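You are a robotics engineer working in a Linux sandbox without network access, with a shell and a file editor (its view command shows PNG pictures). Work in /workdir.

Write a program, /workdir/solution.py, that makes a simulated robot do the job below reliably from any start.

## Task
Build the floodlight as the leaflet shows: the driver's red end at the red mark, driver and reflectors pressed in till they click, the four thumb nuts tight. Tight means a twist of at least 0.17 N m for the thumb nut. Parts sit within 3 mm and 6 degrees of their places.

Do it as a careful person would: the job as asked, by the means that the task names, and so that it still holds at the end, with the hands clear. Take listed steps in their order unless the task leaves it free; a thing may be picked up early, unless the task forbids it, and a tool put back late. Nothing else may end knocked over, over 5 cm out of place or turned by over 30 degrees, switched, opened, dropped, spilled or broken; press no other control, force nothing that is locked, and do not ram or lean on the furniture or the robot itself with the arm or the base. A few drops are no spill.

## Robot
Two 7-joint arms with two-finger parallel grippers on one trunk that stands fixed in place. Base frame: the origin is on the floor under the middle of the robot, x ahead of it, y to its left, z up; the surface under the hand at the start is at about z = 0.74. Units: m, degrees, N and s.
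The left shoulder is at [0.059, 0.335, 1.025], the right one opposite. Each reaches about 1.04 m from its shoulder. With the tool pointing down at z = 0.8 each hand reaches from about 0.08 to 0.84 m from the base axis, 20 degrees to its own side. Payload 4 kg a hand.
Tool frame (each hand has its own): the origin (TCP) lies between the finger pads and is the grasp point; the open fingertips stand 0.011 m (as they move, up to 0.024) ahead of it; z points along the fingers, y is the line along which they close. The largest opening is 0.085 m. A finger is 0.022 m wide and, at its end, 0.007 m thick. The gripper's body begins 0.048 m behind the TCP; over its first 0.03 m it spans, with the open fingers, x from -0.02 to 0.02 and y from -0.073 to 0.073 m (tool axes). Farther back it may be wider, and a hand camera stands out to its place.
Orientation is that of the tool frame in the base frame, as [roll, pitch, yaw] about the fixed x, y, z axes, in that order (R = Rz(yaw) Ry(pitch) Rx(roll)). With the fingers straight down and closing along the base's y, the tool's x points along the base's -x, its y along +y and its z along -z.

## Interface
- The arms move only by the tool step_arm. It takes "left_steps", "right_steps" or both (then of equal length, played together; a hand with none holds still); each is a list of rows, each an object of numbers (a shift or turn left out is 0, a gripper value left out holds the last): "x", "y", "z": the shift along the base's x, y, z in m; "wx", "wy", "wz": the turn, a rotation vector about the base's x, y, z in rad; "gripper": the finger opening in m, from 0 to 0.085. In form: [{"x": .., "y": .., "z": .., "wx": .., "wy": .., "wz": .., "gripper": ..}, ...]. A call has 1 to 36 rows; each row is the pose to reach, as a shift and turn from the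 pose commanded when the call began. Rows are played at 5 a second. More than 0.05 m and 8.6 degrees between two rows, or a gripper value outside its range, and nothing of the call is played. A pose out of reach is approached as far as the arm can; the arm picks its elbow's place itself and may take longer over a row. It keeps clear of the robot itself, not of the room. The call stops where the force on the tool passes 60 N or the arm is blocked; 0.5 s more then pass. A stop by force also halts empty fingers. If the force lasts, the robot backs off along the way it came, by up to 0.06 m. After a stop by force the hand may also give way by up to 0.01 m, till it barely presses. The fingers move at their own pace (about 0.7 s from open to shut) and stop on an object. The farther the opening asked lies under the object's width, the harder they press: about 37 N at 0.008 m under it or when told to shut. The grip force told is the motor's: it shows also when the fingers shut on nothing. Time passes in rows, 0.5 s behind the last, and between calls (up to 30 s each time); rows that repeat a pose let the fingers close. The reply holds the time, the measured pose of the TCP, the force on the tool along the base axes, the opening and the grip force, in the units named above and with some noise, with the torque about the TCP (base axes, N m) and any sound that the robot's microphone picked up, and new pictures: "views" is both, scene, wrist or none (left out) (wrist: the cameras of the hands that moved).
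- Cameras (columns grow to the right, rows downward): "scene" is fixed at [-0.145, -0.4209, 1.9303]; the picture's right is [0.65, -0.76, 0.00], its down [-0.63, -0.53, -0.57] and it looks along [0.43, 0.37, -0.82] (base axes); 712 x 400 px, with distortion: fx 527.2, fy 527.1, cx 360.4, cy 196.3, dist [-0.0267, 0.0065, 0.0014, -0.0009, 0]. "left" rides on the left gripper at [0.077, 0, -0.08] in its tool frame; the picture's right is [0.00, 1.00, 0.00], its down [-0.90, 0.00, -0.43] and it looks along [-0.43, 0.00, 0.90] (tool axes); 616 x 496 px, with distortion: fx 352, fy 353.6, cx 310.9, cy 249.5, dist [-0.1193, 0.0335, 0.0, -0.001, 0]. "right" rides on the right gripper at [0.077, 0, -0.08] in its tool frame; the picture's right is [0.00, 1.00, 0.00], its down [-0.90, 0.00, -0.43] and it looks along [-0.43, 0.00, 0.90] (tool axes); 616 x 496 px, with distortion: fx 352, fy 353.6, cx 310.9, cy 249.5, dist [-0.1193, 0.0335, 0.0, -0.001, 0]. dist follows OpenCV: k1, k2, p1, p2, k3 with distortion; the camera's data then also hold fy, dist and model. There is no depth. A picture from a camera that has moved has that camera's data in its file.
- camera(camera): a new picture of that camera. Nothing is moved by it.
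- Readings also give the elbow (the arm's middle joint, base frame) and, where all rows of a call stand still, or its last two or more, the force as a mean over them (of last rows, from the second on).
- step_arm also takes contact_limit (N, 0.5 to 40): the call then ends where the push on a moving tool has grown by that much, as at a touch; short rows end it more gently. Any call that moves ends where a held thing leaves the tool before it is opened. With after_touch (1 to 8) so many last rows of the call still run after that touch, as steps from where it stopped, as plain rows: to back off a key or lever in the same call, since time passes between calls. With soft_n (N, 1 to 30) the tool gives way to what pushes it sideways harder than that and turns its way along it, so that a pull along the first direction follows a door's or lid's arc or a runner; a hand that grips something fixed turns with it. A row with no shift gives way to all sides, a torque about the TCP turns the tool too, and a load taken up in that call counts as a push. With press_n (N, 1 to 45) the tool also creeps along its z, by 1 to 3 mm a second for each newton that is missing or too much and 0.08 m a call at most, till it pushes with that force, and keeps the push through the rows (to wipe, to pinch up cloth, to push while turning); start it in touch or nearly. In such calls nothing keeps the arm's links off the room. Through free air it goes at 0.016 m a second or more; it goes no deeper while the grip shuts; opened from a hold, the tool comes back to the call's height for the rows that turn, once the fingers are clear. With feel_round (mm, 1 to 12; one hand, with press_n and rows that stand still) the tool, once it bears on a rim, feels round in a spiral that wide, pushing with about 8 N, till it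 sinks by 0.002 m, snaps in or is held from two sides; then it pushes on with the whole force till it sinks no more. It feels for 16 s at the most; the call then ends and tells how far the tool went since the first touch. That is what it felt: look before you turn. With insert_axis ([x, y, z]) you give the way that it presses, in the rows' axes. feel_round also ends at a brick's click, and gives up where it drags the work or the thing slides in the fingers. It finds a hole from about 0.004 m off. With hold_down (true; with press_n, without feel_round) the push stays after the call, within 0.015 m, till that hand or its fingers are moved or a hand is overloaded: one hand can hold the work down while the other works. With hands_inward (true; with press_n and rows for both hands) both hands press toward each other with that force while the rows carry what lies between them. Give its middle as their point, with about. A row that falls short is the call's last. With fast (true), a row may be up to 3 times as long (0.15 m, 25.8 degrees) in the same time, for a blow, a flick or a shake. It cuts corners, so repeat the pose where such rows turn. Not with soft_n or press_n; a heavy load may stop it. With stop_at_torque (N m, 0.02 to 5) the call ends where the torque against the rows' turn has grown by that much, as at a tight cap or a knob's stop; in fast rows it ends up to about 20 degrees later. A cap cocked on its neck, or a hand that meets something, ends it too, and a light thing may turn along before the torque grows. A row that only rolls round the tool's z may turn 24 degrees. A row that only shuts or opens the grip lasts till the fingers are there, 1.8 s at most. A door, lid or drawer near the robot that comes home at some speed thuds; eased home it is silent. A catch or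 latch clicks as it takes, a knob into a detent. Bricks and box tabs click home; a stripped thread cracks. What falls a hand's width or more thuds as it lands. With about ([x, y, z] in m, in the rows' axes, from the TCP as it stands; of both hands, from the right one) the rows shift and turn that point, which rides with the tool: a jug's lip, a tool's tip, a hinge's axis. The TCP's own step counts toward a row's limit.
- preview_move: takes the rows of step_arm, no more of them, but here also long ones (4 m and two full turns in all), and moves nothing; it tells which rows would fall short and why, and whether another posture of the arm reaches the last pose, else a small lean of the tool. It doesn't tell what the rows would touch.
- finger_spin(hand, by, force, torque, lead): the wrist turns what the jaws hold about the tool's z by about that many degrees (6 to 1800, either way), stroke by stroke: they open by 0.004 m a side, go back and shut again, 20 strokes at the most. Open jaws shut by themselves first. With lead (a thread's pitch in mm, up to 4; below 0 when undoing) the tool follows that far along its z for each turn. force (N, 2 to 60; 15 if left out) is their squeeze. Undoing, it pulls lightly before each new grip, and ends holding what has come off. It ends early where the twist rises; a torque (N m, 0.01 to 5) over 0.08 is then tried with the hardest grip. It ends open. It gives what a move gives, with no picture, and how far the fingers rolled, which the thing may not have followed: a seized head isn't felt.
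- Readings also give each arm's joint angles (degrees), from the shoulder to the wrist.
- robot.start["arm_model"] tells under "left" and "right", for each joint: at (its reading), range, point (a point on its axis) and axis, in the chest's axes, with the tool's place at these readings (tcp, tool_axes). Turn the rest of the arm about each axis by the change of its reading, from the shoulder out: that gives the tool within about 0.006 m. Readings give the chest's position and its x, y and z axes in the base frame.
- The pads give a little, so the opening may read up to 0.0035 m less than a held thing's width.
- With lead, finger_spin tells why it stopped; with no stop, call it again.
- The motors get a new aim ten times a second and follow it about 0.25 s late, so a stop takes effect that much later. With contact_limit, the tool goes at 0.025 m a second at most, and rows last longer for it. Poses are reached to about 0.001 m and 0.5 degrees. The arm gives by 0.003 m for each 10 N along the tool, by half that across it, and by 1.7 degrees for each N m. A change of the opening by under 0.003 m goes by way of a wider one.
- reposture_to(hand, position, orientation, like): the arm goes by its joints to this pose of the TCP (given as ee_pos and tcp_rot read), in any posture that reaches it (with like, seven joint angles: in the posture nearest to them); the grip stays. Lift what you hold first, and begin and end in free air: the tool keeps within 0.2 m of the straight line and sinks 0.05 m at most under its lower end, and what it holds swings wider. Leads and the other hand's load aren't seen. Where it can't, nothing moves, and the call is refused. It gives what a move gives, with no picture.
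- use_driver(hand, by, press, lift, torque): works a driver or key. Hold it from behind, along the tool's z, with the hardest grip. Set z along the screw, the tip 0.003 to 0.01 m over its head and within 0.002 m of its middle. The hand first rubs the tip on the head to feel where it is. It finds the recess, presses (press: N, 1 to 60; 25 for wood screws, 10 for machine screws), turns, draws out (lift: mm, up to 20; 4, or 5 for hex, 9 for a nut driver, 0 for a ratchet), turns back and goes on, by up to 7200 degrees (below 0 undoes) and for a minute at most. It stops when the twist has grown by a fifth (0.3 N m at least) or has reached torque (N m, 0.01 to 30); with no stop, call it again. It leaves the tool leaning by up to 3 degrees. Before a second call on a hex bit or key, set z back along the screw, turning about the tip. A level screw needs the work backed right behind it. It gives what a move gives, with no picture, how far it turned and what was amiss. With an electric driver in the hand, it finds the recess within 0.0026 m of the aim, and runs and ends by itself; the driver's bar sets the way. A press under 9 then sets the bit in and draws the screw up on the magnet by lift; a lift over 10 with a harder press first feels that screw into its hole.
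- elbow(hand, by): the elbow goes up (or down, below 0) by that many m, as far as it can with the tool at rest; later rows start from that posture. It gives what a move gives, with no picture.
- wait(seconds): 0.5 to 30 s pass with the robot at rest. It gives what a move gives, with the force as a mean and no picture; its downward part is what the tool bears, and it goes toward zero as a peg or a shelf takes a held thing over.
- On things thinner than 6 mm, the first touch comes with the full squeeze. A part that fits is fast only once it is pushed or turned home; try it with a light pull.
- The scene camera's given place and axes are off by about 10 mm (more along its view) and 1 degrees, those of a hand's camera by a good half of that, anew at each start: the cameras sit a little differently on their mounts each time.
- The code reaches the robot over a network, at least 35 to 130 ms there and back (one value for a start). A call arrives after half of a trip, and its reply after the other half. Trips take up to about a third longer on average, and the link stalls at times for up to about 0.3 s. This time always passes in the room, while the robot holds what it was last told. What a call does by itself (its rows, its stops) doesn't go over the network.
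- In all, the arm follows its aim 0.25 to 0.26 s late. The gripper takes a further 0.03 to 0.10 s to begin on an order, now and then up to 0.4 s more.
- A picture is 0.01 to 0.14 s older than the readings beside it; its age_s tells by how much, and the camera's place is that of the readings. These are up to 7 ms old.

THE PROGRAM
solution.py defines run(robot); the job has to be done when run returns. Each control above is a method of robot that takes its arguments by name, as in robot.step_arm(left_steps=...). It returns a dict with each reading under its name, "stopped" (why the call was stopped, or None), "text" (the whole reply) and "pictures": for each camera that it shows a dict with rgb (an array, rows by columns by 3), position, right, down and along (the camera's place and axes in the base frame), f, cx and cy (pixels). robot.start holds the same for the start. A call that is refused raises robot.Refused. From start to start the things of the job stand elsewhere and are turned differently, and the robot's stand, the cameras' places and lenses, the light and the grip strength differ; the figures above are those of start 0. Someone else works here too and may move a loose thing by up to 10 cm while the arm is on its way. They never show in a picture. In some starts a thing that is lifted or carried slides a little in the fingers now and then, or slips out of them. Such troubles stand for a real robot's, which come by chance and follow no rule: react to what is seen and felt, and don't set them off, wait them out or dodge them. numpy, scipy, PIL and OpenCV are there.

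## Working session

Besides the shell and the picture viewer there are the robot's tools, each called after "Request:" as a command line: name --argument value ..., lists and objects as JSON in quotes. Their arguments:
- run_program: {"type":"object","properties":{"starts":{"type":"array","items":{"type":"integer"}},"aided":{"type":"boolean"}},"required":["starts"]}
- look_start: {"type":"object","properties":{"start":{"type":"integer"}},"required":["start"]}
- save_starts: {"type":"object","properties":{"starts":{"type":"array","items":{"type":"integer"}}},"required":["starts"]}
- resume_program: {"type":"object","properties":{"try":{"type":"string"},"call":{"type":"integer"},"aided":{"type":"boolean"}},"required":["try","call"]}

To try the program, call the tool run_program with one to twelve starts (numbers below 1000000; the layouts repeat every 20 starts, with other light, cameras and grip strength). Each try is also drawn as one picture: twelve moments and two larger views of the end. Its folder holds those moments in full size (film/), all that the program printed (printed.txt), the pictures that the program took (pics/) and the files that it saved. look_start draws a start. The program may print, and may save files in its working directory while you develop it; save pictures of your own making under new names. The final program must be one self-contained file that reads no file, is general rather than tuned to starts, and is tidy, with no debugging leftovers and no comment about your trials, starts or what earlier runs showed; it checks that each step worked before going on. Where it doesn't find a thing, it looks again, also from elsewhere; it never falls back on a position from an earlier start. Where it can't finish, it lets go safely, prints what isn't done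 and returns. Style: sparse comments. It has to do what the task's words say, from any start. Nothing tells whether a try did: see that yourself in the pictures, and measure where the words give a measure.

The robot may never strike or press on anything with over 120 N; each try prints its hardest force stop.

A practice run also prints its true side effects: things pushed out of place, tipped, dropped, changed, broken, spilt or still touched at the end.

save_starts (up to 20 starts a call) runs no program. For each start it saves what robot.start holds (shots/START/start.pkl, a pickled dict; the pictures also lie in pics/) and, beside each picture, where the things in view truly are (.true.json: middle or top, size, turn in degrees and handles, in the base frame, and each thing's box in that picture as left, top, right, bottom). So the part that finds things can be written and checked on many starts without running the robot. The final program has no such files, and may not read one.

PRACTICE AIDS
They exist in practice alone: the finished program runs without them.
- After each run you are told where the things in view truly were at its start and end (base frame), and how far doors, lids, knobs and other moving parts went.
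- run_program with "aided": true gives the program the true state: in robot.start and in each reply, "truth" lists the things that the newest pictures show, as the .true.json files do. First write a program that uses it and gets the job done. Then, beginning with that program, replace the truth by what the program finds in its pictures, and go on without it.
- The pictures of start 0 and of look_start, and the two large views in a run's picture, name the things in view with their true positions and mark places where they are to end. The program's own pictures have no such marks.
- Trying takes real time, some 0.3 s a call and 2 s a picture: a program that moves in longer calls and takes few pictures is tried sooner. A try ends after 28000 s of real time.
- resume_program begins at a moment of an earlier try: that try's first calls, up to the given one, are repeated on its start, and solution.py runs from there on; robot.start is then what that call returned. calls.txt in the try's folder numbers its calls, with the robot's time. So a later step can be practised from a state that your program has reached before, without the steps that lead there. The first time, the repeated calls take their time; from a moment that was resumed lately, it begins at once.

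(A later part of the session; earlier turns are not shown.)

```bash
cd /workdir; cat tmp/m2.py; cat tmp/t9.py; cat tmp/x_pop.py; cat src/z_log.py
```

```text
import sys; sys.path.insert(0,'/workdir/tmp')
from m1 import *
import os,re
def states(d): return sorted(glob.glob(f'/workdir/runs/{d}/state*.txt'),key=lambda f:int(re.findall(r'\d+',f)[-1]))
def load(d,sel,state=None):
    state=state or states(d)[0]; start=int(d.split('start')[1])%20
    b=bench(state,start); st=pickle.loads(zlib.decompress(base64.b64decode(open(state).read())))
    S,arms=load_run(d,sel)
    for side,(m,e) in zip(('left','right'),st['arms']):
        if side in arms: arms[side].mount_error=e
    return b,S
def mosaic(S,z=TABLE+.004,cell=.002):
    size=tuple(int(s*Ground.CELL/cell) for s in Ground.SIZE); out=np.zeros((*size,3),np.float32); best=np.full(size,9.)
    xy=np.moveaxis(np.indices(size),0,-1)*cell+Ground.CORNER
    for s in S:
        p,v=s.plan(Ground.CORNER,cell,size,z); d=norm(xy-s.pose[:2,3],axis=-1); v&=d<best; out[v]=p[v]; best[v]=d[v]
    return out.clip(0,255).astype(np.uint8)[::-1,::-1,::-1]
if __name__=='__main__':
    ims=[]
    for d in sys.argv[1:]:
        b,S=load(d,range(1,13)); b.ground=Ground(S,[t for t in b.things() if t.shape.large]); b.ground.note_oddments(S,b.things())
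        im=cv2.resize(draw(b,2),None,fx=.55,fy=.55,interpolation=cv2.INTER_AREA); cv2.putText(im,d[-2:],(4,20),0,.6,(255,255,255),1); ims+=[im]
    sheet(ims,4)
from m2 import *
d='030_start71'
b,S=load(d,range(1,13),'/workdir/runs/030_start71/state582.txt')
b0,_=load(d,range(1,2))
b.ground=Ground(S,[t for t in b0.things() if t.shape.large])
st=STEPS[5]; t=[t for t in b.loose if t.shape is NUT][0]
seat=b.open_seats()[0][1]
for dx in (-0.03,-0.02,-0.01,0,0.01,0.02,0.03):
    p=t.pose.copy(); t.pose=at(dx)@p
    t0=time.time(); cost,arm,_,bf=b.assign(st,seat,[t]); b.arm=arm; hold=b.plan_grip(st,bf,t); t1=time.time()
    aw=b.awkward_grip(st,t)
    print(dx,round(cost,1),arm.side,round(arm.wind(t.pose@hold)),'awk',round(aw[0],1),round(tilt_of(aw[2]@DOWN)),round(aw[1].wind(aw[2])),b.hidden(t.middle,aw[2]@at(z=-APPROACH)),round(t1-t0,1),round(time.time()-t1,1))
    t.pose=p
for f in (lambda:find([],NUT,1,[],t.pose),lambda:best_fit([],t,[t.pose],(4,4,4,8,8,4),(2,1)),lambda:find_fallen([],NUT,t.middle,b.things()),lambda:polish([],Thing(SEAL,at(.4,0,.75)),[])):
    try: print(f())
    except Exception as e: print('ERR',repr(e))
# state with the new map
s=pickle.loads(zlib.decompress(base64.b64decode(open('/workdir/runs/030_start71/state582.txt').read())))
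s['ground']['to_strange']=b.ground.to_strange.astype(np.float16)
os.makedirs('st',exist_ok=True); open('st/state582.txt','w').write(base64.b64encode(zlib.compress(pickle.dumps(s))).decode())
print(list(find_fallen([],NUT,t.middle,b.things())))
def _b(self):
    self.survey()
    self.left.latched -= 1
    self.secure_latches()
    LOG('latched', self.left.latched, self.right.latched)
    LOG(self.robot.camera(camera='left')['text'])
Builder.build = _b


import pickle as _pk
_N = [0]
_shoot = Arm.shoot
def _logged_shoot(self, tag='s'):
    o = self.robot.camera(camera=self.side)
    d = dict(o['pictures'][self.side]); d['truth'] = o.get('truth'); d['read'] = {self.side + '_finger_gap': self.gap}
    d['side'] = self.side; d['mount'] = self.mount; d['err'] = self.mount_error
    _N[0] += 1
    e = dict(d); e['rgb'] = cv2.imencode('.png', d['rgb'])[1]
    _pk.dump(e, open(f'v{_N[0]:03d}_{self.side}.pkl', 'wb'))
    s = Shot(d, self); s.n = _N[0]; s.truth = d['truth']
    return s
Arm.shoot = _logged_shoot
np.set_printoptions(suppress=True, linewidth=170, precision=1)
_LOGF = open('log.txt', 'w')
_print = print
def LOG(*a):
    if a[0] is not None: _print(*a, file=_LOGF, flush=True)
def print(*a, **k):
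    _print(*a, **k)
    if not k: LOG(*a)
def EXTRA(reply):
    if not reply: return ''
    return [l for l in reply['text'].split('\n') if not l.startswith(('t:', 'left_', 'right_', 'chest')) and 'joints allow' not in l]
_NAMES = {'housing': 'floodlight housing', 'LED module': 'led module', 'seal frame': 'seal frame', 'cover': 'glazed cover', 'driver': 'led driver', 'reflector': 'reflector cup', 'thumb nut': 'thumb nut'}
def TRUE(shot, thing):
    T = [t for t in shot.truth or [] if t['name'] == _NAMES[thing.shape.name]]
    if not T: return ''
    t = min(T, key=lambda t: norm(t['centre'][:2] - thing.pose[:2, 3]))
    return 'true err', (apply(thing.pose, (0, 0, t['size'][2] / 2)) - t['centre']) * 1000, t['yaw'], t['tilt'], t['foot_top_z']
class _Counted:
    def __init__(s, r): s._r = r; s.start = r.start; s.Refused = r.Refused; s.n = 0; s.f = open('calls_full.txt', 'w')
    def __getattr__(s, k):
        def call(**kw):
            o = getattr(s._r, k)(**kw); s.n += 1
            if k == 'camera' and 'heard' in o['text']: LOG('  !! camera', s.n, EXTRA(o))
            if k != 'camera':
                h = kw.get('hand') or ('left' if 'left_steps' in kw else 'right')
                print(s.n, o['t'], k, h, {a: (len(b) if a.endswith('steps') else b) for a, b in kw.items()}, *[o[h + '_' + x] for x in ('ee_pos', 'tcp_rot', 'ft_force', 'moment', 'finger_gap', 'gripper_force', 'joint angles')], o['stopped'], EXTRA(o), file=s.f, flush=True)
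                if (o['stopped'] and 'as was asked' not in o['stopped']) or 'reach' in o['text'] or 'heard' in o['text']: LOG('  !!', s.n, o['stopped'], EXTRA(o))
                if k == 'finger_spin' and 'fingers rolled' not in o: LOG('KEYS', list(o))
            return o
        return call
_STATE = None
def CALLS(b):
    import base64, zlib
    names = {id(v): k for k, v in globals().items() if isinstance(v, Shape)}
    pack = lambda L: [(names[id(t.shape)], t.pose) for t in L]
    st = dict(arms=[(a.mount, a.mount_error) for a in b.arms], balance=[a.balance for a in b.arms], bias=[a.bias for a in b.arms], H=b.housing.pose, loose=pack(b.loose), built=[(names[id(t.shape)], t.seat) for t in b.built],
              boards=pack(b.ground.boards), uneven=pack(b.uneven), blemishes=b.blemishes,
              ground={k: np.array(v).astype(np.float16) for k, v in b.ground.__dict__.items() if k != 'boards'})
    open(f'state{b.robot.n}.txt', 'w').write(base64.b64encode(zlib.compress(_pk.dumps(st))).decode())
    return f'call {b.robot.n}'
def _restore(b):
    import base64, zlib
    st = _pk.loads(zlib.decompress(base64.b64decode(_STATE)))
    unpack = lambda k: [Thing(globals()[n], p) for n, p in st.get(k, [])]
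    for a, (m, e) in zip(b.arms, st['arms']): a.mount, a.mount_error = m, e
    for a, w in zip(b.arms, st.get('balance', [])): a.balance = w
    for a, w in zip(b.arms, st.get('bias', [])): a.bias = w; a.read(b.robot.start)
    b.housing = Thing(HOUSING, st['H']); b.loose = unpack('loose'); b.uneven = unpack('uneven'); b.blemishes = st.get('blemishes', [])
    for n, seat in st['built']:
        t = Thing(globals()[n], st['H'] @ seat); t.seat = seat; b.built.append(t); b.housing.shape = joined(b.housing.shape, t.shape, seat)
    b.left.latched = sum(t.shape in (DRIVER, CUP) for t in b.built)
    b.ground = Ground.__new__(Ground); b.ground.__dict__ = {k: v.astype(float) for k, v in st['ground'].items()}
    b.ground.boards = unpack('boards'); b.ground.top = b.ground.top > 0
_run = run
def run(robot):
    r = _Counted(robot)
    if _STATE:
        Builder.survey = _restore
        r.n = _BASE
        r.start = dict(r.start, pictures={s: r.camera(camera=s)['pictures'][s] for s in ('left', 'right')})
    _run(r)
```

```bash
cd /workdir; sed -n 1,400p src/g_job.py
```

```text
# ---------------------------------------------------------------- the job

class Step:
    """One picture of the leaflet: the part, its seats in the housing and how it is held.

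    width: what the fingers close on. tips: the fingertips' height over the part's underside.
    spare: the room beside each open finger. entry: how far over its seat the part meets its guides.
    release: by how much the fingers may open at the seat.
    """

    def __init__(self, shape, seats, width, tips, spare, entry, holds=((0, 0, 0),), ways=(0, 180), release=9):
        self.shape, self.ways, self.clicks, self.release = shape, ways, shape in (DRIVER, CUP), release * MM
        self.width, self.entry, self.opening = width * MM, entry * MM, (width + 2 * spare) * MM
        self.hover = shape.edges[:, 2].max() - tips * MM + 0.004
        self.waist = np.array([0, 0, (tips * MM + shape.size[2]) / 2])
        self.seats = [at(*np.array(seat) * MM) for seat in seats]
        self.holds = [at(x * MM, y * MM, tips * MM + fingertip(self.width), yaw) @ DOWN for x, y, yaw in holds]


STEPS = [
    Step(DRIVER, [(0, CRADLE_Y, FLOOR + 0.3)], 26, 7, 4, 11, ((0, 0, 0), (0, 0, 180)), ways=(0,), release=4),
    Step(MODULE, [(x, y, FLOOR + 0.3) for x, y in PADS], 40, 1.5, 4, 11),
    Step(CUP, [(x, y, FLOOR + 8.3) for x, y in PADS], 42, 11.5, 4, 4),
    Step(SEAL, [(0, 0, RIM)], 18, -2, 5, 18, ((0, 61, 0), (0, 61, 180))),
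    Step(COVER, [(0, 0, RIM + 5)], 14, 22, 8, 13),
    Step(NUT, [(x, y, RIM + 11) for x, y in STUDS], 25, 4, 4, 8, ways=range(0, 360, 30))]
APPROACH = 0.036
WEDGED = 16  # a part whose best grip costs more is dragged free first
LATCH_FORCE = 13
TIGHT, RUN_UP_TORQUE, FINAL_TORQUE = 0.17, 0.22, 0.3  # N m


def raised(T, height):
    return at(z=height) @ T


def leaned(tool, degrees):
    """The tool pose turned about the line along which the fingers close; above 0 the camera rises."""
    return tool @ pose(rotvec=(0, np.radians(degrees), 0))


def best_lean(in_hand):
    """The hand's lean at which a held part can be set down best, and how far from upright that leaves it."""
    for up, cost in (((0, 0, 1), 0), ((1, 0, 0), 2), ((-1, 0, 0), 2), ((0, 1, 0), 3.5), ((0, -1, 0), 3.5), ((0, 0, -1), 6)):
        x, y, z = in_hand[:3, :3] @ up
        lean = np.degrees(np.arctan2(x, -z))
        if abs(y) < 0.6 and -42 < lean < 62:
            return lean, cost
    return 0, 8


def odd_grips(step, thing):
    """Yields (cost, tool pose, opening, part pose) for grips that lean, or are off-centre, skewed or narrow."""
    shape, hand = thing.shape, hand_points(step.width)
    level_way = 0 if shape.turns else np.arctan2(thing.pose[2, 1], thing.pose[2, 0])
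    roomy = itertools.product((-40, -32, -15, 0, 15, 35, 55), (7, 4, 2, 0.5), (0, -14, 14), [0], [step.opening])
    cramped = itertools.product((-15, 0, 15), (2, 0.5, -0.5), (0, -17, 17), (0, -12, 12), [step.width + 4 * MM])
    for (lean, depth, along, skew, opening), turn in itertools.product(
            [*roomy, *cramped], np.radians(range(0, 360, 90 if shape.turns else 20))):
        frame = thing.pose @ pose(rotvec=(turn, 0, 0) if shape is DRIVER else (0, 0, turn + level_way))
        if abs(frame[2, 1]) > 0.48 or not shape.turns and (along or skew or depth < 0):
            continue
        part, slant = thing.pose if shape.turns else frame, np.arcsin(frame[2, 1])
        waist = apply(thing.pose, step.waist) + along * MM * frame[:3, 0]
        upright = at(*waist, yaw_of(frame)) @ pose(rotvec=(slant, 0, 0)) @ at(yaw=skew) @ DOWN
        for aside in (0, -4, 4, -8, 8):
            tool = leaned(upright, lean) @ at(aside * MM, 0, depth * MM - fingertip(step.width))
            if apply(tool, hand)[:, 2].min() > thing.foot + 0.6 * MM:
                end_lean, cost = best_lean(inv(tool) @ part)
                end = leaned(DOWN, end_lean)
                drop = Thing(shape, end @ inv(tool) @ part).foot - apply(end, hand)[:, 2].min()
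                cost += (1.5 / np.clip(depth, 0.4, 11 - abs(aside)) + max(0, drop + MM) / 0.008
                         + abs(lean) / 100 + abs(along) / 10 + abs(skew) / 8 + 2 * abs(slant) + (opening < step.opening))
                yield cost, tool, opening, part


def rough_grips(thing):
    """Yields the same for grips from any side, in which the part may turn as the fingers close."""
    hull = apply(thing.pose, hull_points(thing.shape))
    for yaw, lean, depth, aside in itertools.product(range(0, 360, 15), (-15, 0, 15, 35), (3, -1), (0, -4, 4, -8, 8)):
        upright = at(*thing.middle, yaw) @ DOWN
        span = (hull - thing.middle) @ upright[:3, 1]
        opening = np.ptp(span) + 5 * MM
        tool = leaned(upright, lean) @ at(aside * MM, (span.min() + span.max()) / 2, depth * MM - fingertip(opening))
        if opening < 0.06 and apply(tool, hand_points(opening))[:, 2].min() > thing.foot + MM:
            yield 7 + abs(lean) / 50 + abs(aside) / 5 + (depth < 0), tool, opening, thing.pose


class Bench:
    """What is known of the things, and how the arms get about among them."""

    def __init__(self, robot):
        self.robot = robot
        self.left, self.right = self.arms = [Arm(robot, 'left'), Arm(robot, 'right')]
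        self.arm = self.housing = self.ground = self.held = self.in_hand = None
        self.loose, self.built, self.failed_grips = [], [], []
        self.origins = {}  # where the large parts lay, to put them back there
        self.uneven = []  # the modules' pedestals and the board with rails
        self.blemishes = []  # oddments that were there from the beginning

    def things(self):
        return [self.housing, *self.loose]

    # ---- looking

    def overview(self, attempt):
        """Shots of the whole bench, from other places with each attempt."""
        shift, turn = ((0, 0), (0.07, -35), (-0.07, 35))[attempt % 3]
        shots = []
        for arm in sorted(self.arms, key=lambda a: a is not self.arm):
            self.use(arm)
            arm.rise()
            for x, y in ((0.35, 0.2), (0.35, 0), (0.35, -0.2), (0.55, -0.2), (0.55, 0), (0.55, 0.2)):
                view = at(x, 0.07 + arm.sign * (0.23 + y + shift), TABLE + 0.33, arm.sign * (90 + turn)) @ DOWN
                arm.swing(arm.drawn_in(view, 0.025))
                shots.append(arm.shoot())
        return shots

    def survey(self):
        for arm in self.arms:
            arm.rise()
        shots = []
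        for attempt in range(3):
            shots += self.overview(attempt)
            groups = [find(shots, HOUSING, 1), find(shots, MODULE, 3)]
            if all(groups):
                break
        else:
            raise Trouble('the housing or the LED modules are not to be seen')
        self.housing = groups[0][0]
        self.take_stock(shots)
        for arm in (self.right, self.left):
            own = [s for s in shots if s.arm is arm]
            for anchors in sorted(groups, key=lambda group: abs(group[0].pose[1, 3] - arm.shoulder[1])):
                own += self.circle(arm, np.r_[np.mean([t.pose[:2, 3] for t in anchors], 0), TABLE + 0.025])
                if calibrate(arm, own, anchors):
                    break
            else:
                raise Trouble(f'the {arm.side} camera could not be calibrated')
            arm.reconcile(own)
            LOG('fine bias', arm.bias * 1000)
        self.take_stock(shots)
        self.blemishes = self.ground.oddments
        self.uneven = [copy.copy(t) for t in self.loose if t.shape is MODULE]
        self.uneven += [b for b in self.ground.boards if all(beside(b, t.middle) > 0 for t in self.uneven)]

    def circle(self, arm, middle):
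        """Shots of a place from all sides."""
        self.use(arm)
        shots = []
        for wind, lean, distance in ((15, 15, 0.22), (100, -20, 0.22), (190, 0, 0.2), (280, 12, 0.22), (130, 0, 0.17)):
            shots += self.shoot_from(middle, (arm.viewpoint(middle, distance + d, wind + w, lean * k)
                                              for k in (1, 0) for d in (0, 0.04) for w in (0, 30, -15)))
        return shots

    def hidden(self, point, tool):
        """Whether something strange stands between the point and the camera of a hand at this pose."""
        eye = (tool @ self.left.mount)[:3, 3]
        return self.ground.off_strange(np.linspace(point, eye, 20)[4:]) < -0.002

    def shoot_from(self, point, views):
        """A shot of the point from the first of the views that the hand can safely take, if there is one."""
        for view in views:
            if min(self.arm.margin(view), self.clearance(view, self.arm.gap)) > 0.012 and not self.hidden(point, view):
                self.travel(view)
                return [self.arm.shoot()]
        return []

    def lacking(self, step):
        return len(step.seats) - sum(t.shape is step.shape for t in self.loose + self.built)

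    def credible(self, thing):
        """Whether a small part can really lie there: print on a label or on the leaflet may look like one."""
        cell = self.ground.under(thing.middle)
        borne = thing.foot < TABLE + 0.025 or any(t.shape.large and beside(t, thing.middle) < 0.04 for t in self.things())
        return borne and self.ground.top[cell] and self.ground.to_strange[0][cell] > 0

    def take_stock(self, shots):
        self.loose = []
        for step in STEPS:
            if step.shape.large and self.lacking(step):
                self.loose += find(shots, step.shape, 1, self.things())
        self.ground = Ground(shots, self.things())
        for step in STEPS:
            if not step.shape.large and self.lacking(step):
                self.loose += find(shots, step.shape, self.lacking(step), self.things() + self.built, credible=self.credible)
        self.ground.note_oddments(shots, self.things())
        LOG('stock', [(t.shape.name[:3], *(t.pose[:3, 3] * 1000).round().astype(int).tolist()) for t in self.things()], len(self.ground.boards))

    def look_again(self, step, attempt):
        shots, before = self.overview(attempt), self.housing.pose
        seen = find(shots, self.housing.shape, 1, near=before, radius=0.13)
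        if seen and apart(seen[0].pose, before) > 0.002:
            self.housing.pose = at(*seen[0].pose[:2, 3], before[2, 3], yaw_of(before) + wrap(yaw_of(seen[0].pose) - yaw_of(before), 180))
        if not self.track_housing(shots):
            raise Trouble('the housing is not to be seen')
        self.take_stock(shots)
        if not step.shape.large:
            self.seek_fallen(step, shots)

    def suspect_places(self, step):
        """Where a fallen part may lie, likeliest first; each place is a list of points."""
        oddments = sorted(self.ground.oddments, key=lambda p: norm(p - self.housing.middle))
        new = [[p] for p in oddments if all(norm(p - old) > 0.012 for old in self.blemishes)]
        grid = np.array(list(itertools.product((-0.055, 0, 0.055), (-0.03, 0.03), [0])))
        floors = [self.housing.pose @ at(z=step.seats[0][2, 3])] + [t.pose for t in self.loose if t.shape.large]
        return new[:2] + [apply(floors[0], grid)] + new[2:5] + [apply(T, grid) for T in floors[1:]] + [[p] for p in oddments[:3]]

    def seek_fallen(self, step, shots):
        """Looks closely at doubtful parts, and at suspect places while a part of this step is missing."""
        others = [t for t in self.things() if t.shape is not step.shape]
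        doubtful = [t for t in self.loose if t.shape is step.shape
                    and likeness(best_views(shots, t, others), copy.copy(t), [t.pose], others) < 0.9]
        LOG('  doubtful', [t.pose[:3, 3] * 1000 for t in doubtful], 'oddments', np.reshape(self.ground.oddments, (-1, 3))[:, :2].round(2).tolist())
        self.loose = [t for t in self.loose if t not in doubtful]
        visited, vague = [], [(0, None)]
        for centres in [[np.r_[t.middle[:2], max(t.foot, TABLE)]] for t in doubtful] + self.suspect_places(step):
            if self.lacking(step) and (len(centres) > 1 or all(norm(centres[0] - p) > 0.02 for p in visited)):
                visited.append(centres[0])
                score, thing = self.examine(step.shape, centres)
                if score > 0.82:
                    self.loose.append(thing)
                else:
                    vague.append((score, thing))
        score, thing = max(vague, key=lambda result: result[0])
        if self.lacking(step) and score > 0.7:
            self.loose.append(thing)

    def examine(self, shape, centres):
        """Looks at a place from all sides for a part in any pose; gives the best (likeness, thing)."""
        middle = np.mean(centres, 0) + (0, 0, 0.01)
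        shots = self.circle(min(self.arms, key=lambda arm: norm(arm.shoulder - middle)), middle)
        results = [result for centre in centres for result in find_fallen(shots, shape, centre, self.things() + self.built)]
        score, thing = max((r for r in results if self.credible(r[1])), key=lambda result: result[0], default=(0, None))
        LOG('  examined', middle * 1000, [s.n for s in shots], round(score, 2), thing and (round(tilt_of(thing.pose)), thing.middle * 1000, TRUE(shots[-1], thing)))
        return score, thing

    def track_housing(self, shots, hints=()):
        """Updates where the housing stands; tells whether the shots showed it."""
        before, freedom, reaches = self.housing.pose, (2, 2, 0.15, 0.03, 0.03, 1), (2, 1.5, 1, 0.7)
        share, points = best_fit(shots, self.housing, [before, *hints], freedom, reaches, self.things())
        if share < 0.55:
            guesses = [at(x, y) @ before for x, y in itertools.product((0, -0.003, 0.003), repeat=2)]
            share, points = best_fit(shots, self.housing, guesses, freedom, reaches, self.things())
        LOG('  housing', round(share, 2), points, twist(inv(before) @ self.housing.pose) * 1000)
        matched = share > 0.4 and points > 50
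        if not matched:
            self.housing.pose = before
        for thing in self.built:
            thing.pose = self.housing.pose @ thing.seat
        return matched

    def track_held(self, shot):
        """Updates how the held part sits in the fingers."""
        share, self.held.pose = fit_in_fingers(shot, self.held.shape, self.in_hand)
        LOG('  held', shot.n, round(share, 2), twist(inv(shot.tool @ self.in_hand) @ self.held.pose) * 1000, TRUE(shot, self.held))
        if share < 0.4:
            raise Trouble(f'the {self.held.shape.name} is not seen in the fingers')
        self.in_hand = inv(shot.tool) @ self.held.pose
        if tilt_of(DOWN @ self.in_hand) > 11:
            raise Trouble(f'the {self.held.shape.name} has turned in the fingers')

    def sits(self, thing, seat, height=2.2 * MM):
        off = inv(self.housing.pose @ seat) @ thing.pose
        turn = wrap(yaw_of(off), 360 / thing.shape.turns) if thing.shape.turns else 0
        return (norm(off[:2, 3]) < 2.5 * MM and -0.004 < off[2, 3] < height and abs(turn) < 5
                and tilt_of(off) < min(6, 0.2 / thing.shape.radius))

    # ---- moving

    def use(self, arm):
        """Makes this the working arm, with the other out of the way."""
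        self.arm = self.left if arm is self.right else self.right
        if apart(self.arm.pose, self.arm.rest) > 0.02:
            self.travel(self.arm.rest)
            if abs(self.arm.joints[2]) > 40:
                self.arm.swing(self.arm.rest)
        self.arm = arm

    def clearance(self, tool, gap, ignore=()):
        points = apply(tool, hand_points(gap))
        if self.held:
            points = np.vstack([points, apply(tool @ self.in_hand, hull_points(self.held.shape))])
        nearest = [distance_to(t, points).min() for t in self.things() if t is not self.held and t not in ignore]
        return min(nearest + [self.ground.clearance(points)])

    def aloft(self, tool):
        """The tool pose lifted, if need be, till the hand and its load clear the work."""
        points = [*hand_points(0), *(apply(self.in_hand, hull_points(self.held.shape)) if self.held else ())]
        top = max(apply(t.pose, t.shape.bulk)[..., 2].max(initial=0) for t in self.things() if t is not self.held)
        return raised(tool, max(0, top + 0.014 - apply(tool, points)[:, 2].min()))

    def travel(self, goal, gripper=None):
        """Rises clear, then goes to the goal by a way with enough room."""
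        arm = self.arm
        if self.ground is None:
            return arm.move(goal, gripper)
        start, end = self.aloft(arm.pose), self.aloft(goal)
        first, last = (self.aloft(level(T) @ DOWN) if tilt_of(T @ DOWN) > 25 else T for T in (start, end))
        best = None
        for shift in (None, at(-0.08), at(-0.15, 0, 0.04), at(-0.1, 0, 0.12)):
            detour = [] if shift is None else [shift @ T for T in (first, last) if arm.margin(shift @ T) > 0.03]
            poses = arm.path([start, first, *detour, last, end, goal], 0.03)
            room = min(min(self.clearance(T, arm.gap, self.things()), arm.margin(T) + 0.01)
                       for T in poses if T[2, 3] > min(start[2, 3], end[2, 3]) - MM)
            if best is None or room > best[0] + 0.003:
                best = room, poses
            if room > 0.015:
                break
        LOG('  tight way', round(best[0], 3)) if best[0] < 0.008 else None
        arm.follow(best[1], gripper)

    # ---- choosing

    def strain(self, arm, tool, gap, ignore):
        """How awkward a working pose is; infinite if out of reach."""
        margin = min(arm.margin(tool), arm.margin(raised(tool, 0.08)))
        if margin < 0.006:
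            return np.inf
        room, wind = self.clearance(tool, gap, ignore), arm.wind(tool)
        return (2 * max(0, 1 - margin / 0.05) + max(0, abs(wind - 165) + tilt_of(tool @ DOWN) / 2 - 135) / 15
                + max(0, arm.bend(tool) - 100) / 4 + abs(wind - 120) / 400 + 3 * max(0, 1 - room / 0.012) ** 2)

    def risk(self, thing, tool, opening):
        """A cost for little room or no view on the way to a grip, and for resembling grips that did not work."""
        room = min(self.clearance(tool @ at(z=-back), opening, [thing]) for back in (0, 0.012, 0.024, APPROACH))
        failures = sum(np.exp(-(apart(tool, T) / 0.008) ** 2) * (tool[:3, 1] @ T[:3, 1]) ** 8 for T in self.failed_grips)
        blind = self.hidden(thing.middle, tool @ at(z=-APPROACH))
        return np.interp(room / MM, (-40, -0.2, 0.7, 1.5), (100, 9, 1.5, 0)) + 5 * failures + 6 * blind

    def pick_option(self, arm, step, thing, hold):
        if thing.overturned:
            return np.inf, 0
        tools = {turn: thing.pose @ at(yaw=turn) @ hold for turn in np.arange(0, 360, 360 / (thing.shape.turns or 48))}
        return min((self.strain(arm, T, step.opening, [thing]) + self.risk(thing, T, step.opening), turn)
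                   for turn, T in tools.items())

    def place_option(self, arm, step, seat, hold):
        return min((self.strain(arm, self.housing.pose @ seat @ at(yaw=way) @ hold, step.opening, self.things()), way)
                   for way in step.ways)

    def choose(self, step, seat, things, arms):
        """The easiest (cost, arm, thing, turn, hold) to pick one of the things and, if given, reach the seat."""
        options = []
        for arm, hold in itertools.product(arms, step.holds):
            placing = 0 if seat is None else self.place_option(arm, step, seat, hold)[0]
            for thing in things:
                picking, turn = self.pick_option(arm, step, thing, hold)
                options.append((picking + placing, arm, thing, turn, hold))
        return min(options, key=lambda option: option[0])

    def assign(self, step, seat, things):
        """Gives (cost, arm, thing, seat) for the next pick; no seat if the thing is to be passed to the other hand."""
        cost, arm, thing, _, _ = self.choose(step, seat, things, self.arms)
        LOG(step.shape.name, arm.side, round(cost, 2), CALLS(self))
        if cost == np.inf or (cost > 4 and not step.shape.large):
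            placing = min(self.place_option(a, step, seat, hold)[0] for a in self.arms for hold in step.holds)
            picking, helper, nearer, _, _ = self.choose(step, None, things, self.arms)
            if placing == np.inf:
                raise Trouble(f'the seat of the {step.shape.name} is out of reach')
            if picking + placing < cost - 4:
                LOG('  relay by', helper.side, round(picking, 2))
                return picking, helper, nearer, None
        return cost, arm, thing, seat

    def awkward_grip(self, step, thing):
        """The easiest (cost, arm, tool pose, opening, part pose) to grip a part that is overturned or hemmed in."""
        best = (np.inf,)
        for cost, tool, opening, part in sorted([*odd_grips(step, thing), *rough_grips(thing)], key=lambda grip: grip[0]):
            if cost > best[0]:
                break
            cost += self.risk(thing, tool, opening)
            if cost < best[0]:
                options = [(cost + self.strain(arm, tool, opening, [thing]), arm, tool, opening, part) for arm in self.arms]
                best = min(best, *options, key=lambda option: option[0])
        return best

    def way_out(self, thing):
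        """The short slide that gives a hemmed-in part the most room."""
        outline = apply(thing.pose, hull_points(thing.shape)) * (1, 1, 0) + (0, 0, thing.foot)

        def room(shift, height):
            points = outline + (*shift, height)
            return min(self.ground.clearance(points), *(distance_to(t, points).min() for t in self.things() if t is not thing))

        least = min(0, room((0, 0), 0.004)) - MM
        shifts = [d * np.array([np.cos(a), np.sin(a)]) for d in (0.008, 0.014, 0.022, 0.03) for a in np.radians(range(0, 360, 15))]
        free = [shift for shift in shifts if all(room(u * shift, 0.004) > least for u in (0.25, 0.5, 0.75, 1))]
        return at(*max(free or shifts[:24], key=lambda shift: min(room(shift, 0.02), 0.018) + 0.05 * norm(shift)))

    def drag_option(self, thing, slide):
        """The easiest (cost, arm, tool pose) to set the shut fingertips on the part for this slide."""
        top, options = apply(thing.pose, hull_points(thing.shape))[:, 2].max(), []
        for yaw, lean, ahead in itertools.product(range(0, 360, 15), (0, -15, 15), (0, 0.005)):
            spot = thing.middle[:2] + ahead * unit(slide[:2, 3])
            tool = leaned(at(*spot, top, yaw) @ DOWN, lean) @ at(z=-fingertip(0))
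            cost = abs(lean) / 10 + 100 * ahead + self.risk(thing, tool, 0) + self.risk(thing, slide @ tool, 0)
            options += [(cost + self.strain(arm, tool, 0, [thing]), arm, tool) for arm in self.arms]
        return min(options, key=lambda option: option[0])
```

```bash
cd /workdir; sed -n 400,763p src/g_job.py
```

```text
class Builder(Bench):
    """Works through the leaflet."""

    # ---- picking and setting down

    def fetch(self, step, seat, things):
        """Grips one of the things with a hand that can take it to the seat, laying it ready first if need be."""
        things = [t for t in things if beside(self.housing, t.middle) < 0] or things
        for _ in range(7):
            cost, arm, thing, bound_for = self.assign(step, seat, things)
            if cost < np.inf:
                self.use(arm)
                self.look_closely(step, thing, self.plan_grip(step, bound_for, thing))
                hold = self.plan_grip(step, bound_for, thing)
                cost = self.pick_option(arm, step, thing, hold)[0]
            other_cost, *grip = self.awkward_grip(step, thing) if cost > 7 and not step.shape.large else [np.inf]
            if not step.shape.large and min(cost, other_cost) > WEDGED:
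                things = [self.drag_out(step, thing)]
            elif other_cost + 5 < cost:
                LOG('  turning', grip[0].side, round(other_cost, 2), 'lean', round(tilt_of(grip[1] @ DOWN)), best_lean(inv(grip[1]) @ grip[3]), 'waist', apply(inv(grip[1]) @ grip[3], step.waist) * 1000, 'open', round(grip[2], 3), 'room', round(self.clearance(grip[1], grip[2], [thing]), 4))
                things = [self.lay_ready(step, seat, thing, *grip)]
            elif cost < np.inf:
                self.grasp(step, thing, thing.pose @ hold, step.opening, step.hover)
                if bound_for is seat:
                    return
                self.set_aside(step, seat)
                things = [thing]
        raise Trouble(f'no hand can take the {step.shape.name} to its seat')

    def plan_grip(self, step, seat, thing):
        *_, turn, hold = self.choose(step, seat, [thing], [self.arm])
        thing.pose = thing.pose @ at(yaw=turn)
        LOG('  grasp cost', round(_[0], 2), 'wind', round(self.arm.wind(thing.pose @ hold)), 'room', round(self.clearance(thing.pose @ hold, step.opening, [thing]), 3))
        return hold

    def look_closely(self, step, thing, hold):
        """Measures the thing from above its grip and from beside that."""
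        over = raised(self.aloft(level(thing.pose) @ hold), 0.25 * thing.shape.radius)
        if self.clearance(over, step.opening, self.things()) < 0:
            over = raised(over, 0.04)
        self.travel(over, step.opening + 0.004)
        shots = [] if self.hidden(thing.middle, over) else [self.arm.shoot()]
        sides = (-0.06, 0), (0, 0.06), (0, -0.06), (0.04, 0)
        shots += self.shoot_from(thing.middle, (raised(over, 0.02) @ at(x, y) for x, y in sides))
        if len(shots) < 2:
            shots += self.circle(self.arm, thing.middle)
        others = [t for t in self.things() + self.built if t is not thing]
        guesses = [thing.pose] + [T for seen in find(shots[-1:], thing.shape, 1, others, thing.pose) for T in leanings(seen.pose, 12)]
        share, points = best_fit(shots, thing, guesses, (4, 4, 4, 8, 8, 4), (2, 1.5, 1, 1, 0.7), others)
        if thing.shape.large:
            share, points = polish(shots, thing, others)
        LOG('  seen', round(share, 2), points, thing.pose[:3, 3] * 1000, round(yaw_of(thing.pose), 1), 'tilt', round(tilt_of(thing.pose), 1), TRUE(shots[-1], thing))
        if share < 0.5 or points < 30:
            raise Trouble(f'the {thing.shape.name} is no longer where it was')
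        if tilt_of(thing.pose) < 0.06 / thing.shape.radius:
            thing.pose = level(thing.pose)

    def grasp(self, step, thing, goal, opening, hover, exact=True):
        arm, before = self.arm, goal @ at(z=-hover)
        self.travel(self.aloft(goal @ at(z=-APPROACH)), opening)
        if arm.play(arm.path([goal @ at(z=-APPROACH), before], 0.008), contact_limit=7):
            self.failed_grips.append(goal)
            raise Trouble(f'the hand met something over the {thing.shape.name}')
        arm.settle(before, 0.6 * MM)
        seen = Thing(thing.shape, None)
        share, _ = best_fit([arm.shoot()], seen, [thing.pose], (2, 2, 2, 2, 2, 1), (2, 1.5, 1, 0.7))
        LOG('  before', round(share, 2), twist(inv(thing.pose) @ seen.pose) * 1000)
        if share < 0.35 or apart(seen.pose, thing.pose) > 0.0035:
            raise Trouble(f'the {thing.shape.name} is no longer between the fingers')
        self.failed_grips.append(goal)
        if arm.feel(goal, 5, 2 * MM):
            if norm(arm.pose[:3, 3] - goal[:3, 3]) > 0.003:
                raise Trouble(f'the fingers met something beside the {thing.shape.name}')
            goal = arm.pose @ at(z=-MM - fingertip(step.width) + fingertip(opening))
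        arm.settle(goal, 0.4 * MM)
        if thing.shape.large:
            self.origins.setdefault(thing.shape, thing.pose)
        self.held, self.in_hand, arm.clicked = thing, inv(arm.pose) @ thing.pose, False
        arm.grip(step.width - 0.012 if exact else 0)
        LOG('  gap', arm.gap, arm.squeeze, arm.force)
        if not (-0.005 < arm.gap - step.width < 0.003 if exact else arm.holding):
            self.held = None
            raise Trouble(f'the fingers did not close on the {thing.shape.name}')
        self.failed_grips.pop()

    def lay_ready(self, step, seat, thing, arm, tool, opening, where):
        """Takes a part into the open; a quarter turn is a grip leaning one way, let go leaning the other."""
        thing.pose = where
        self.use(arm)
        self.grasp(step, thing, tool, opening, APPROACH, exact=False)
        self.set_aside(step, seat)
        return self.find_again(step, thing, TABLE + 0.003)

    def drag_out(self, step, thing):
        """Slides a wedged part toward the open under the shut fingertips."""
        slide = self.way_out(thing)
        cost, arm, tool = self.drag_option(thing, slide)
        LOG('  drag', arm.side, round(cost, 1), slide[:2, 3] * 1000, 'lean', round(tilt_of(tool @ DOWN)))
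        if cost == np.inf:
            raise Trouble(f'the {step.shape.name} is out of reach')
        self.use(arm)
        self.travel(self.aloft(tool @ at(z=-APPROACH)), 0)
        arm.play(arm.path([tool @ at(z=-APPROACH), tool, raised(tool, -0.018)], 2 * MM), contact_limit=3)
        if arm.pose[2, 3] > tool[2, 3] + 0.006:
            self.failed_grips.append(tool)
            raise Trouble(f'the hand met something over the {step.shape.name}')
        arm.press(4)
        arm.feel(slide @ arm.pose, 6, 2 * MM)
        arm.press(1)
        self.let_go()
        thing.pose = at(*(arm.pose - tool)[:2, 3] / 2) @ thing.pose
        return self.find_again(step, thing, max(thing.foot, TABLE))

    def find_again(self, step, thing, floor):
        self.loose.remove(thing)
        score, thing = self.examine(step.shape, [np.r_[thing.middle[:2], floor]])
        if score < 0.7:
            raise Trouble(f'the {step.shape.name} is not where it was left')
        self.loose.append(thing)
        return thing

    def set_aside(self, step, seat):
        """Lifts the held part, draws it out from under what overhangs it and sets it down in the open."""
        arm = self.arm
        if not self.lift(0.02):
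            raise Trouble(f'the {step.shape.name} does not come free')
        if self.clearance(raised(arm.pose, 0.05), arm.gap, self.things()) < 0:
            arm.feel(at(*-0.06 * arm.pose[:2, 2]) @ arm.pose, 5, 4 * MM)
        self.set_down(step, seat)

    def lift(self, height):
        """Draws the held part up with a light pull; tells whether it came."""
        return not self.arm.feel(raised(self.arm.pose, height), 7, 1.5 * MM)

    def set_down(self, step, seat):
        """Puts the held part on the nearest free spot from which a hand can take it to the seat."""
        arm, thing = self.arm, self.held
        spots = self.ground.free_spots(thing.shape.radius, [t for t in self.things() + self.uneven if t is not thing])
        options = [(3, self.origins[thing.shape])] if thing.shape in self.origins else []
        lean, _ = best_lean(self.in_hand)
        for spot in sorted(spots, key=lambda p: norm(p - arm.pose[:3, 3])):
            if arm.margin(at(*spot) @ step.holds[0]) < 0.02:
                continue
            for wind in (120, 60, 180, 240) if thing.shape.turns or abs(lean) > 20 else (120,):
                there = Thing(thing.shape, leaned(arm.facing(*spot, wind), lean) @ self.in_hand)
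                there.pose = at(*(spot - there.middle)[:2], TABLE + 0.006 - there.foot) @ there.pose
                cost = self.strain(arm, there.pose @ inv(self.in_hand), step.opening, ())
                later = Thing(thing.shape, at(*spot[:2], TABLE + 0.006, yaw_of(there.pose)))
                options.append((cost + self.choose(step, seat, [later], self.arms)[0], there.pose))
            if min(cost for cost, _ in options) < 1.5 or sum(cost < np.inf for cost, _ in options) > 40:
                break
        cost, thing.pose = min(options, key=lambda option: option[0], default=(np.inf, thing.pose))
        if cost == np.inf:
            raise Trouble(f'there is no free spot for the {thing.shape.name}')
        goal = thing.pose @ inv(self.in_hand)
        LOG('  set down', round(cost, 2), thing.pose[:3, 3] * 1000)
        self.travel(self.aloft(goal))
        if not arm.feel(raised(goal, 0.025), 5, 0.008):
            arm.feel(raised(goal, -0.04), 4, 2 * MM)
        thing.pose = arm.pose @ self.in_hand
        self.let_go(0.016)

    def let_go(self, wider=0.009):
        arm = self.arm
        if arm.holding:
            arm.grip(arm.gap + wider)
        self.held = None
        with contextlib.suppress(FellShort):
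            arm.move(raised(arm.pose, 0.02), step=0.006)
            arm.move(self.aloft(raised(arm.pose, 0.04)), step=0.015)

    # ---- fitting

    def line_up(self, step, seat, aside):
        """Brings the held part just over its seat and lowers it till it touches."""
        arm = self.arm
        self.track_held(arm.shoot())
        self.travel(self.aloft(raised(self.housing.pose @ seat @ inv(self.in_hand), 0.05)))
        for height in (0.012, 0.003, 0.003):
            shot = arm.shoot()
            self.track_held(shot)
            if not self.track_housing([shot]) and height > 0.01:
                raise Trouble('the housing is no longer where it was')
            goal = self.housing.pose @ seat @ inv(self.in_hand) @ at(aside)
            arm.settle(raised(goal, step.entry + height), 0.08 * height)
        arm.feel(raised(goal, -0.002), 4)

    def press_home(self, step, seat):
        """Presses the held part in, feeling round if it catches; tells whether it went home."""
        arm, force = self.arm, LATCH_FORCE if step.clicks else 5
        for more, options in ((0, {}), (5, {'feel_round': 3})):
            arm.press(force + more, **options)
            shot, home = arm.shoot(), step.clicks and arm.clicked
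            if not home:
                self.track_held(shot)
            dragged = shot.tool @ self.in_hand @ inv(seat)
            self.track_housing([shot], [at(*dragged[:2, 3], self.housing.pose[2, 3], yaw_of(dragged))] if options else [])
            LOG('  pressed', more, twist(inv(self.housing.pose @ seat) @ shot.tool @ self.in_hand) * 1000, arm.force, arm.clicked)
            home = home or (not step.clicks and self.sits(self.held, seat, 0.003))
            if home:
                break
        arm.press(1)
        return home or (step.clicks and arm.clicked)

    def start_thread(self):
        """Turns the held nut a little on its stud; a light pull tells whether the thread took."""
        self.arm.press(3)
        self.arm.turn(30, 4, press_n=3)
        self.arm.press(1)
        took = self.arm.feel(raised(self.arm.pose, 0.006), 4, 0.5 * MM)
        LOG('  thread', took)
        return took

    def tighten(self, step, seat):
        """Runs the held nut down its stud, then gives it a firm last turn."""
        arm, nut, self.held = self.arm, self.held, None
        for spins in range(10):
            snug = arm.spin(1800, RUN_UP_TORQUE)
            shot = arm.shoot()
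            self.track_housing([shot])
            home = self.housing.pose @ seat
            home = home @ at(yaw=yaw_of(arm.pose) - yaw_of(home))
            share, _ = best_fit([shot], nut, [raised(home, h * MM) for h in (0, 3, 6)], (0.5, 2, 3, 1, 1, 1), (2, 1.5, 1, 0.7))
            LOG('  spun', snug, round(share, 2), twist(inv(home) @ nut.pose) * 1000, twist(inv(home @ step.holds[0]) @ arm.pose) * 1000, TRUE(shot, nut))
            if share < 0.4:
                raise Trouble('the thumb nut is not on its stud')
            arm.settle(raised(home @ step.holds[0], MM), 0.3 * MM)
            torque = arm.turn_firmly(FINAL_TORQUE) if snug or spins > 2 else 0
            if torque > TIGHT + 0.01:
                print(f'A thumb nut is tight at {torque:.2f} N m.')
                return
        raise Trouble('the thumb nut does not get tight')

    def install(self, step, seat, things):
        self.fetch(step, seat, things)
        thing = self.held
        for aside in (0, 0, 0, None) if step.shape.turns else (0, -2.5 * MM, 2.5 * MM, None):
            if not self.lift(0.02):
                if self.sits(thing, seat, step.entry + 0.003):
                    break
                raise Trouble(f'the {thing.shape.name} does not come free')
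            if aside is None:
                raise Trouble(f'the {thing.shape.name} does not go into its seat')
            way = seat @ at(yaw=self.place_option(self.arm, step, seat, inv(self.in_hand))[1])
            self.line_up(step, way, aside)
            if self.start_thread() if step.shape is NUT else self.press_home(step, way):
                break
        if step.shape is NUT:
            self.tighten(step, seat)
        return thing

    def inspect(self, thing, seat):
        """Looks whether the part that was just let go sits where it should."""
        shots, here = [self.arm.shoot()], self.arm.pose
        for x, y in ((-0.05, 0), (0, 0.05), (0, -0.05), (None, None)):
            self.track_housing(shots)
            share, points = best_fit(shots, thing, [self.housing.pose @ seat], (2, 2, 2, 2, 2, 2), (2, 1.5, 1, 0.7), self.things())
            LOG('  seated', round(share, 2), points, twist(inv(self.housing.pose @ seat) @ thing.pose) * 1000, TRUE(shots[-1], thing))
            if share > 0.55 and points > 25 and self.sits(thing, seat):
                return
            if x is not None:
                shots += self.shoot_from(thing.middle, [raised(here, 0.02) @ at(x, y)])
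        raise Trouble(f'the {thing.shape.name} is not seen in its seat')

    def free_hand(self, step, seat):
        """After a mishap: sets down what the hand still holds and takes it clear."""
        self.arm.wait()
        if self.held and self.arm.holding and not self.arm.clicked and self.lift(0.025):
            return self.set_down(step, seat)
        self.let_go(step.release)

    def fit(self, step, seat):
        """Builds one part in; after each mishap it looks the bench over and starts afresh."""
        installed = False
        for attempt in range(12):
            try:
                if attempt:
                    self.free_hand(step, seat)
                    self.look_again(step, attempt - 1)
                things = [t for t in self.loose if t.shape is step.shape]
                if not things:
                    raise Trouble(f'no {step.shape.name} is to be seen')
                thing = min(things, key=lambda t: apart(t.pose, self.housing.pose @ seat))
                latched = step.clicks and apart(thing.pose, self.housing.pose @ seat) < 0.005
                if not (installed and (latched or self.sits(thing, seat))):
                    installed = False
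                    thing, installed = self.install(step, seat, things), True
                    self.let_go(step.release)
                    self.inspect(thing, seat)
                break
            except (Trouble, self.robot.Refused) as trouble:
                print(f'Looking again: {trouble}.')
                installed = installed or bool(self.held and self.arm.clicked)
        else:
            raise Trouble(f'the {step.shape.name} could not be fitted')
        thing.seat = level(inv(self.housing.pose) @ thing.pose)
        thing.seat[2, 3] = seat[2, 3]
        self.loose.remove(thing)
        self.built.append(thing)
        self.housing.shape = joined(self.housing.shape, thing.shape, thing.seat)

    def press_again(self, step, thing):
        (_, way), arm, hold = min(((self.place_option(arm, step, thing.seat, hold), arm, hold)
                                   for arm in self.arms for hold in step.holds), key=lambda option: option[0])
        grip, opening = thing.seat @ at(yaw=way) @ hold, step.width + step.release
        self.use(arm)
        self.travel(self.aloft(raised(self.housing.pose @ grip, 0.05)), opening)
        if not self.track_housing([arm.shoot()]):
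            self.look_again(step, 0)
            self.use(arm)
        try:
            self.grasp(step, thing, self.housing.pose @ grip, opening, step.hover)
            arm.press(LATCH_FORCE)
            arm.press(1)
        except Trouble as trouble:
            print(f'Not pressed: {trouble}.')
        self.let_go(step.release)

    def unlatched(self):
        return sum(t.shape in (DRIVER, CUP) for t in self.built) > self.left.latched + self.right.latched

    def secure_latches(self):
        """After a pop, presses the latched parts, the latest first, till one clicks in again."""
        for thing, step in itertools.product(self.built[::-1] * 2, STEPS):
            if step.clicks and step.shape is thing.shape and self.unlatched():
                print(f'A latch has let go: pressing the {thing.shape.name} again.')
                self.press_again(step, thing)

    def open_seats(self):
        return [(step, seat) for step in STEPS for seat in step.seats
                if not any(t.shape is step.shape and apart(t.seat, seat) < 0.01 for t in self.built)]

    def build(self):
        self.survey()
        for step, seat in self.open_seats():
            if step.shape is CUP:
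                module = min((t for t in self.built if t.shape is MODULE), key=lambda t: apart(t.seat, seat))
                seat = at(*module.seat[:2, 3], seat[2, 3])
            self.fit(step, seat)
            if step.shape in (DRIVER, MODULE, CUP):
                self.secure_latches()

    def withdraw(self):
        """Lowers what is still held onto whatever is under it and takes the hand away."""
        if self.held:
            self.arm.feel(raised(self.arm.pose, TABLE - self.arm.pose[2, 3]), 3, 2 * MM)
        if self.arm and self.ground:
            self.let_go()
            self.travel(self.arm.rest, OPEN)


def run(robot):
    builder = Builder(robot)
    for stage in (builder.build, builder.withdraw):
        try:
            stage()
        except (Trouble, robot.Refused) as trouble:
            print(f'Stopped: {trouble}.')
    missing = [step.shape.name for step, _ in builder.open_seats()]
    if builder.unlatched():
        missing.append('a latch that was heard to let go')
    print('Not done: ' + ', '.join(missing) + '.' if missing else 'The floodlight is built.')
```

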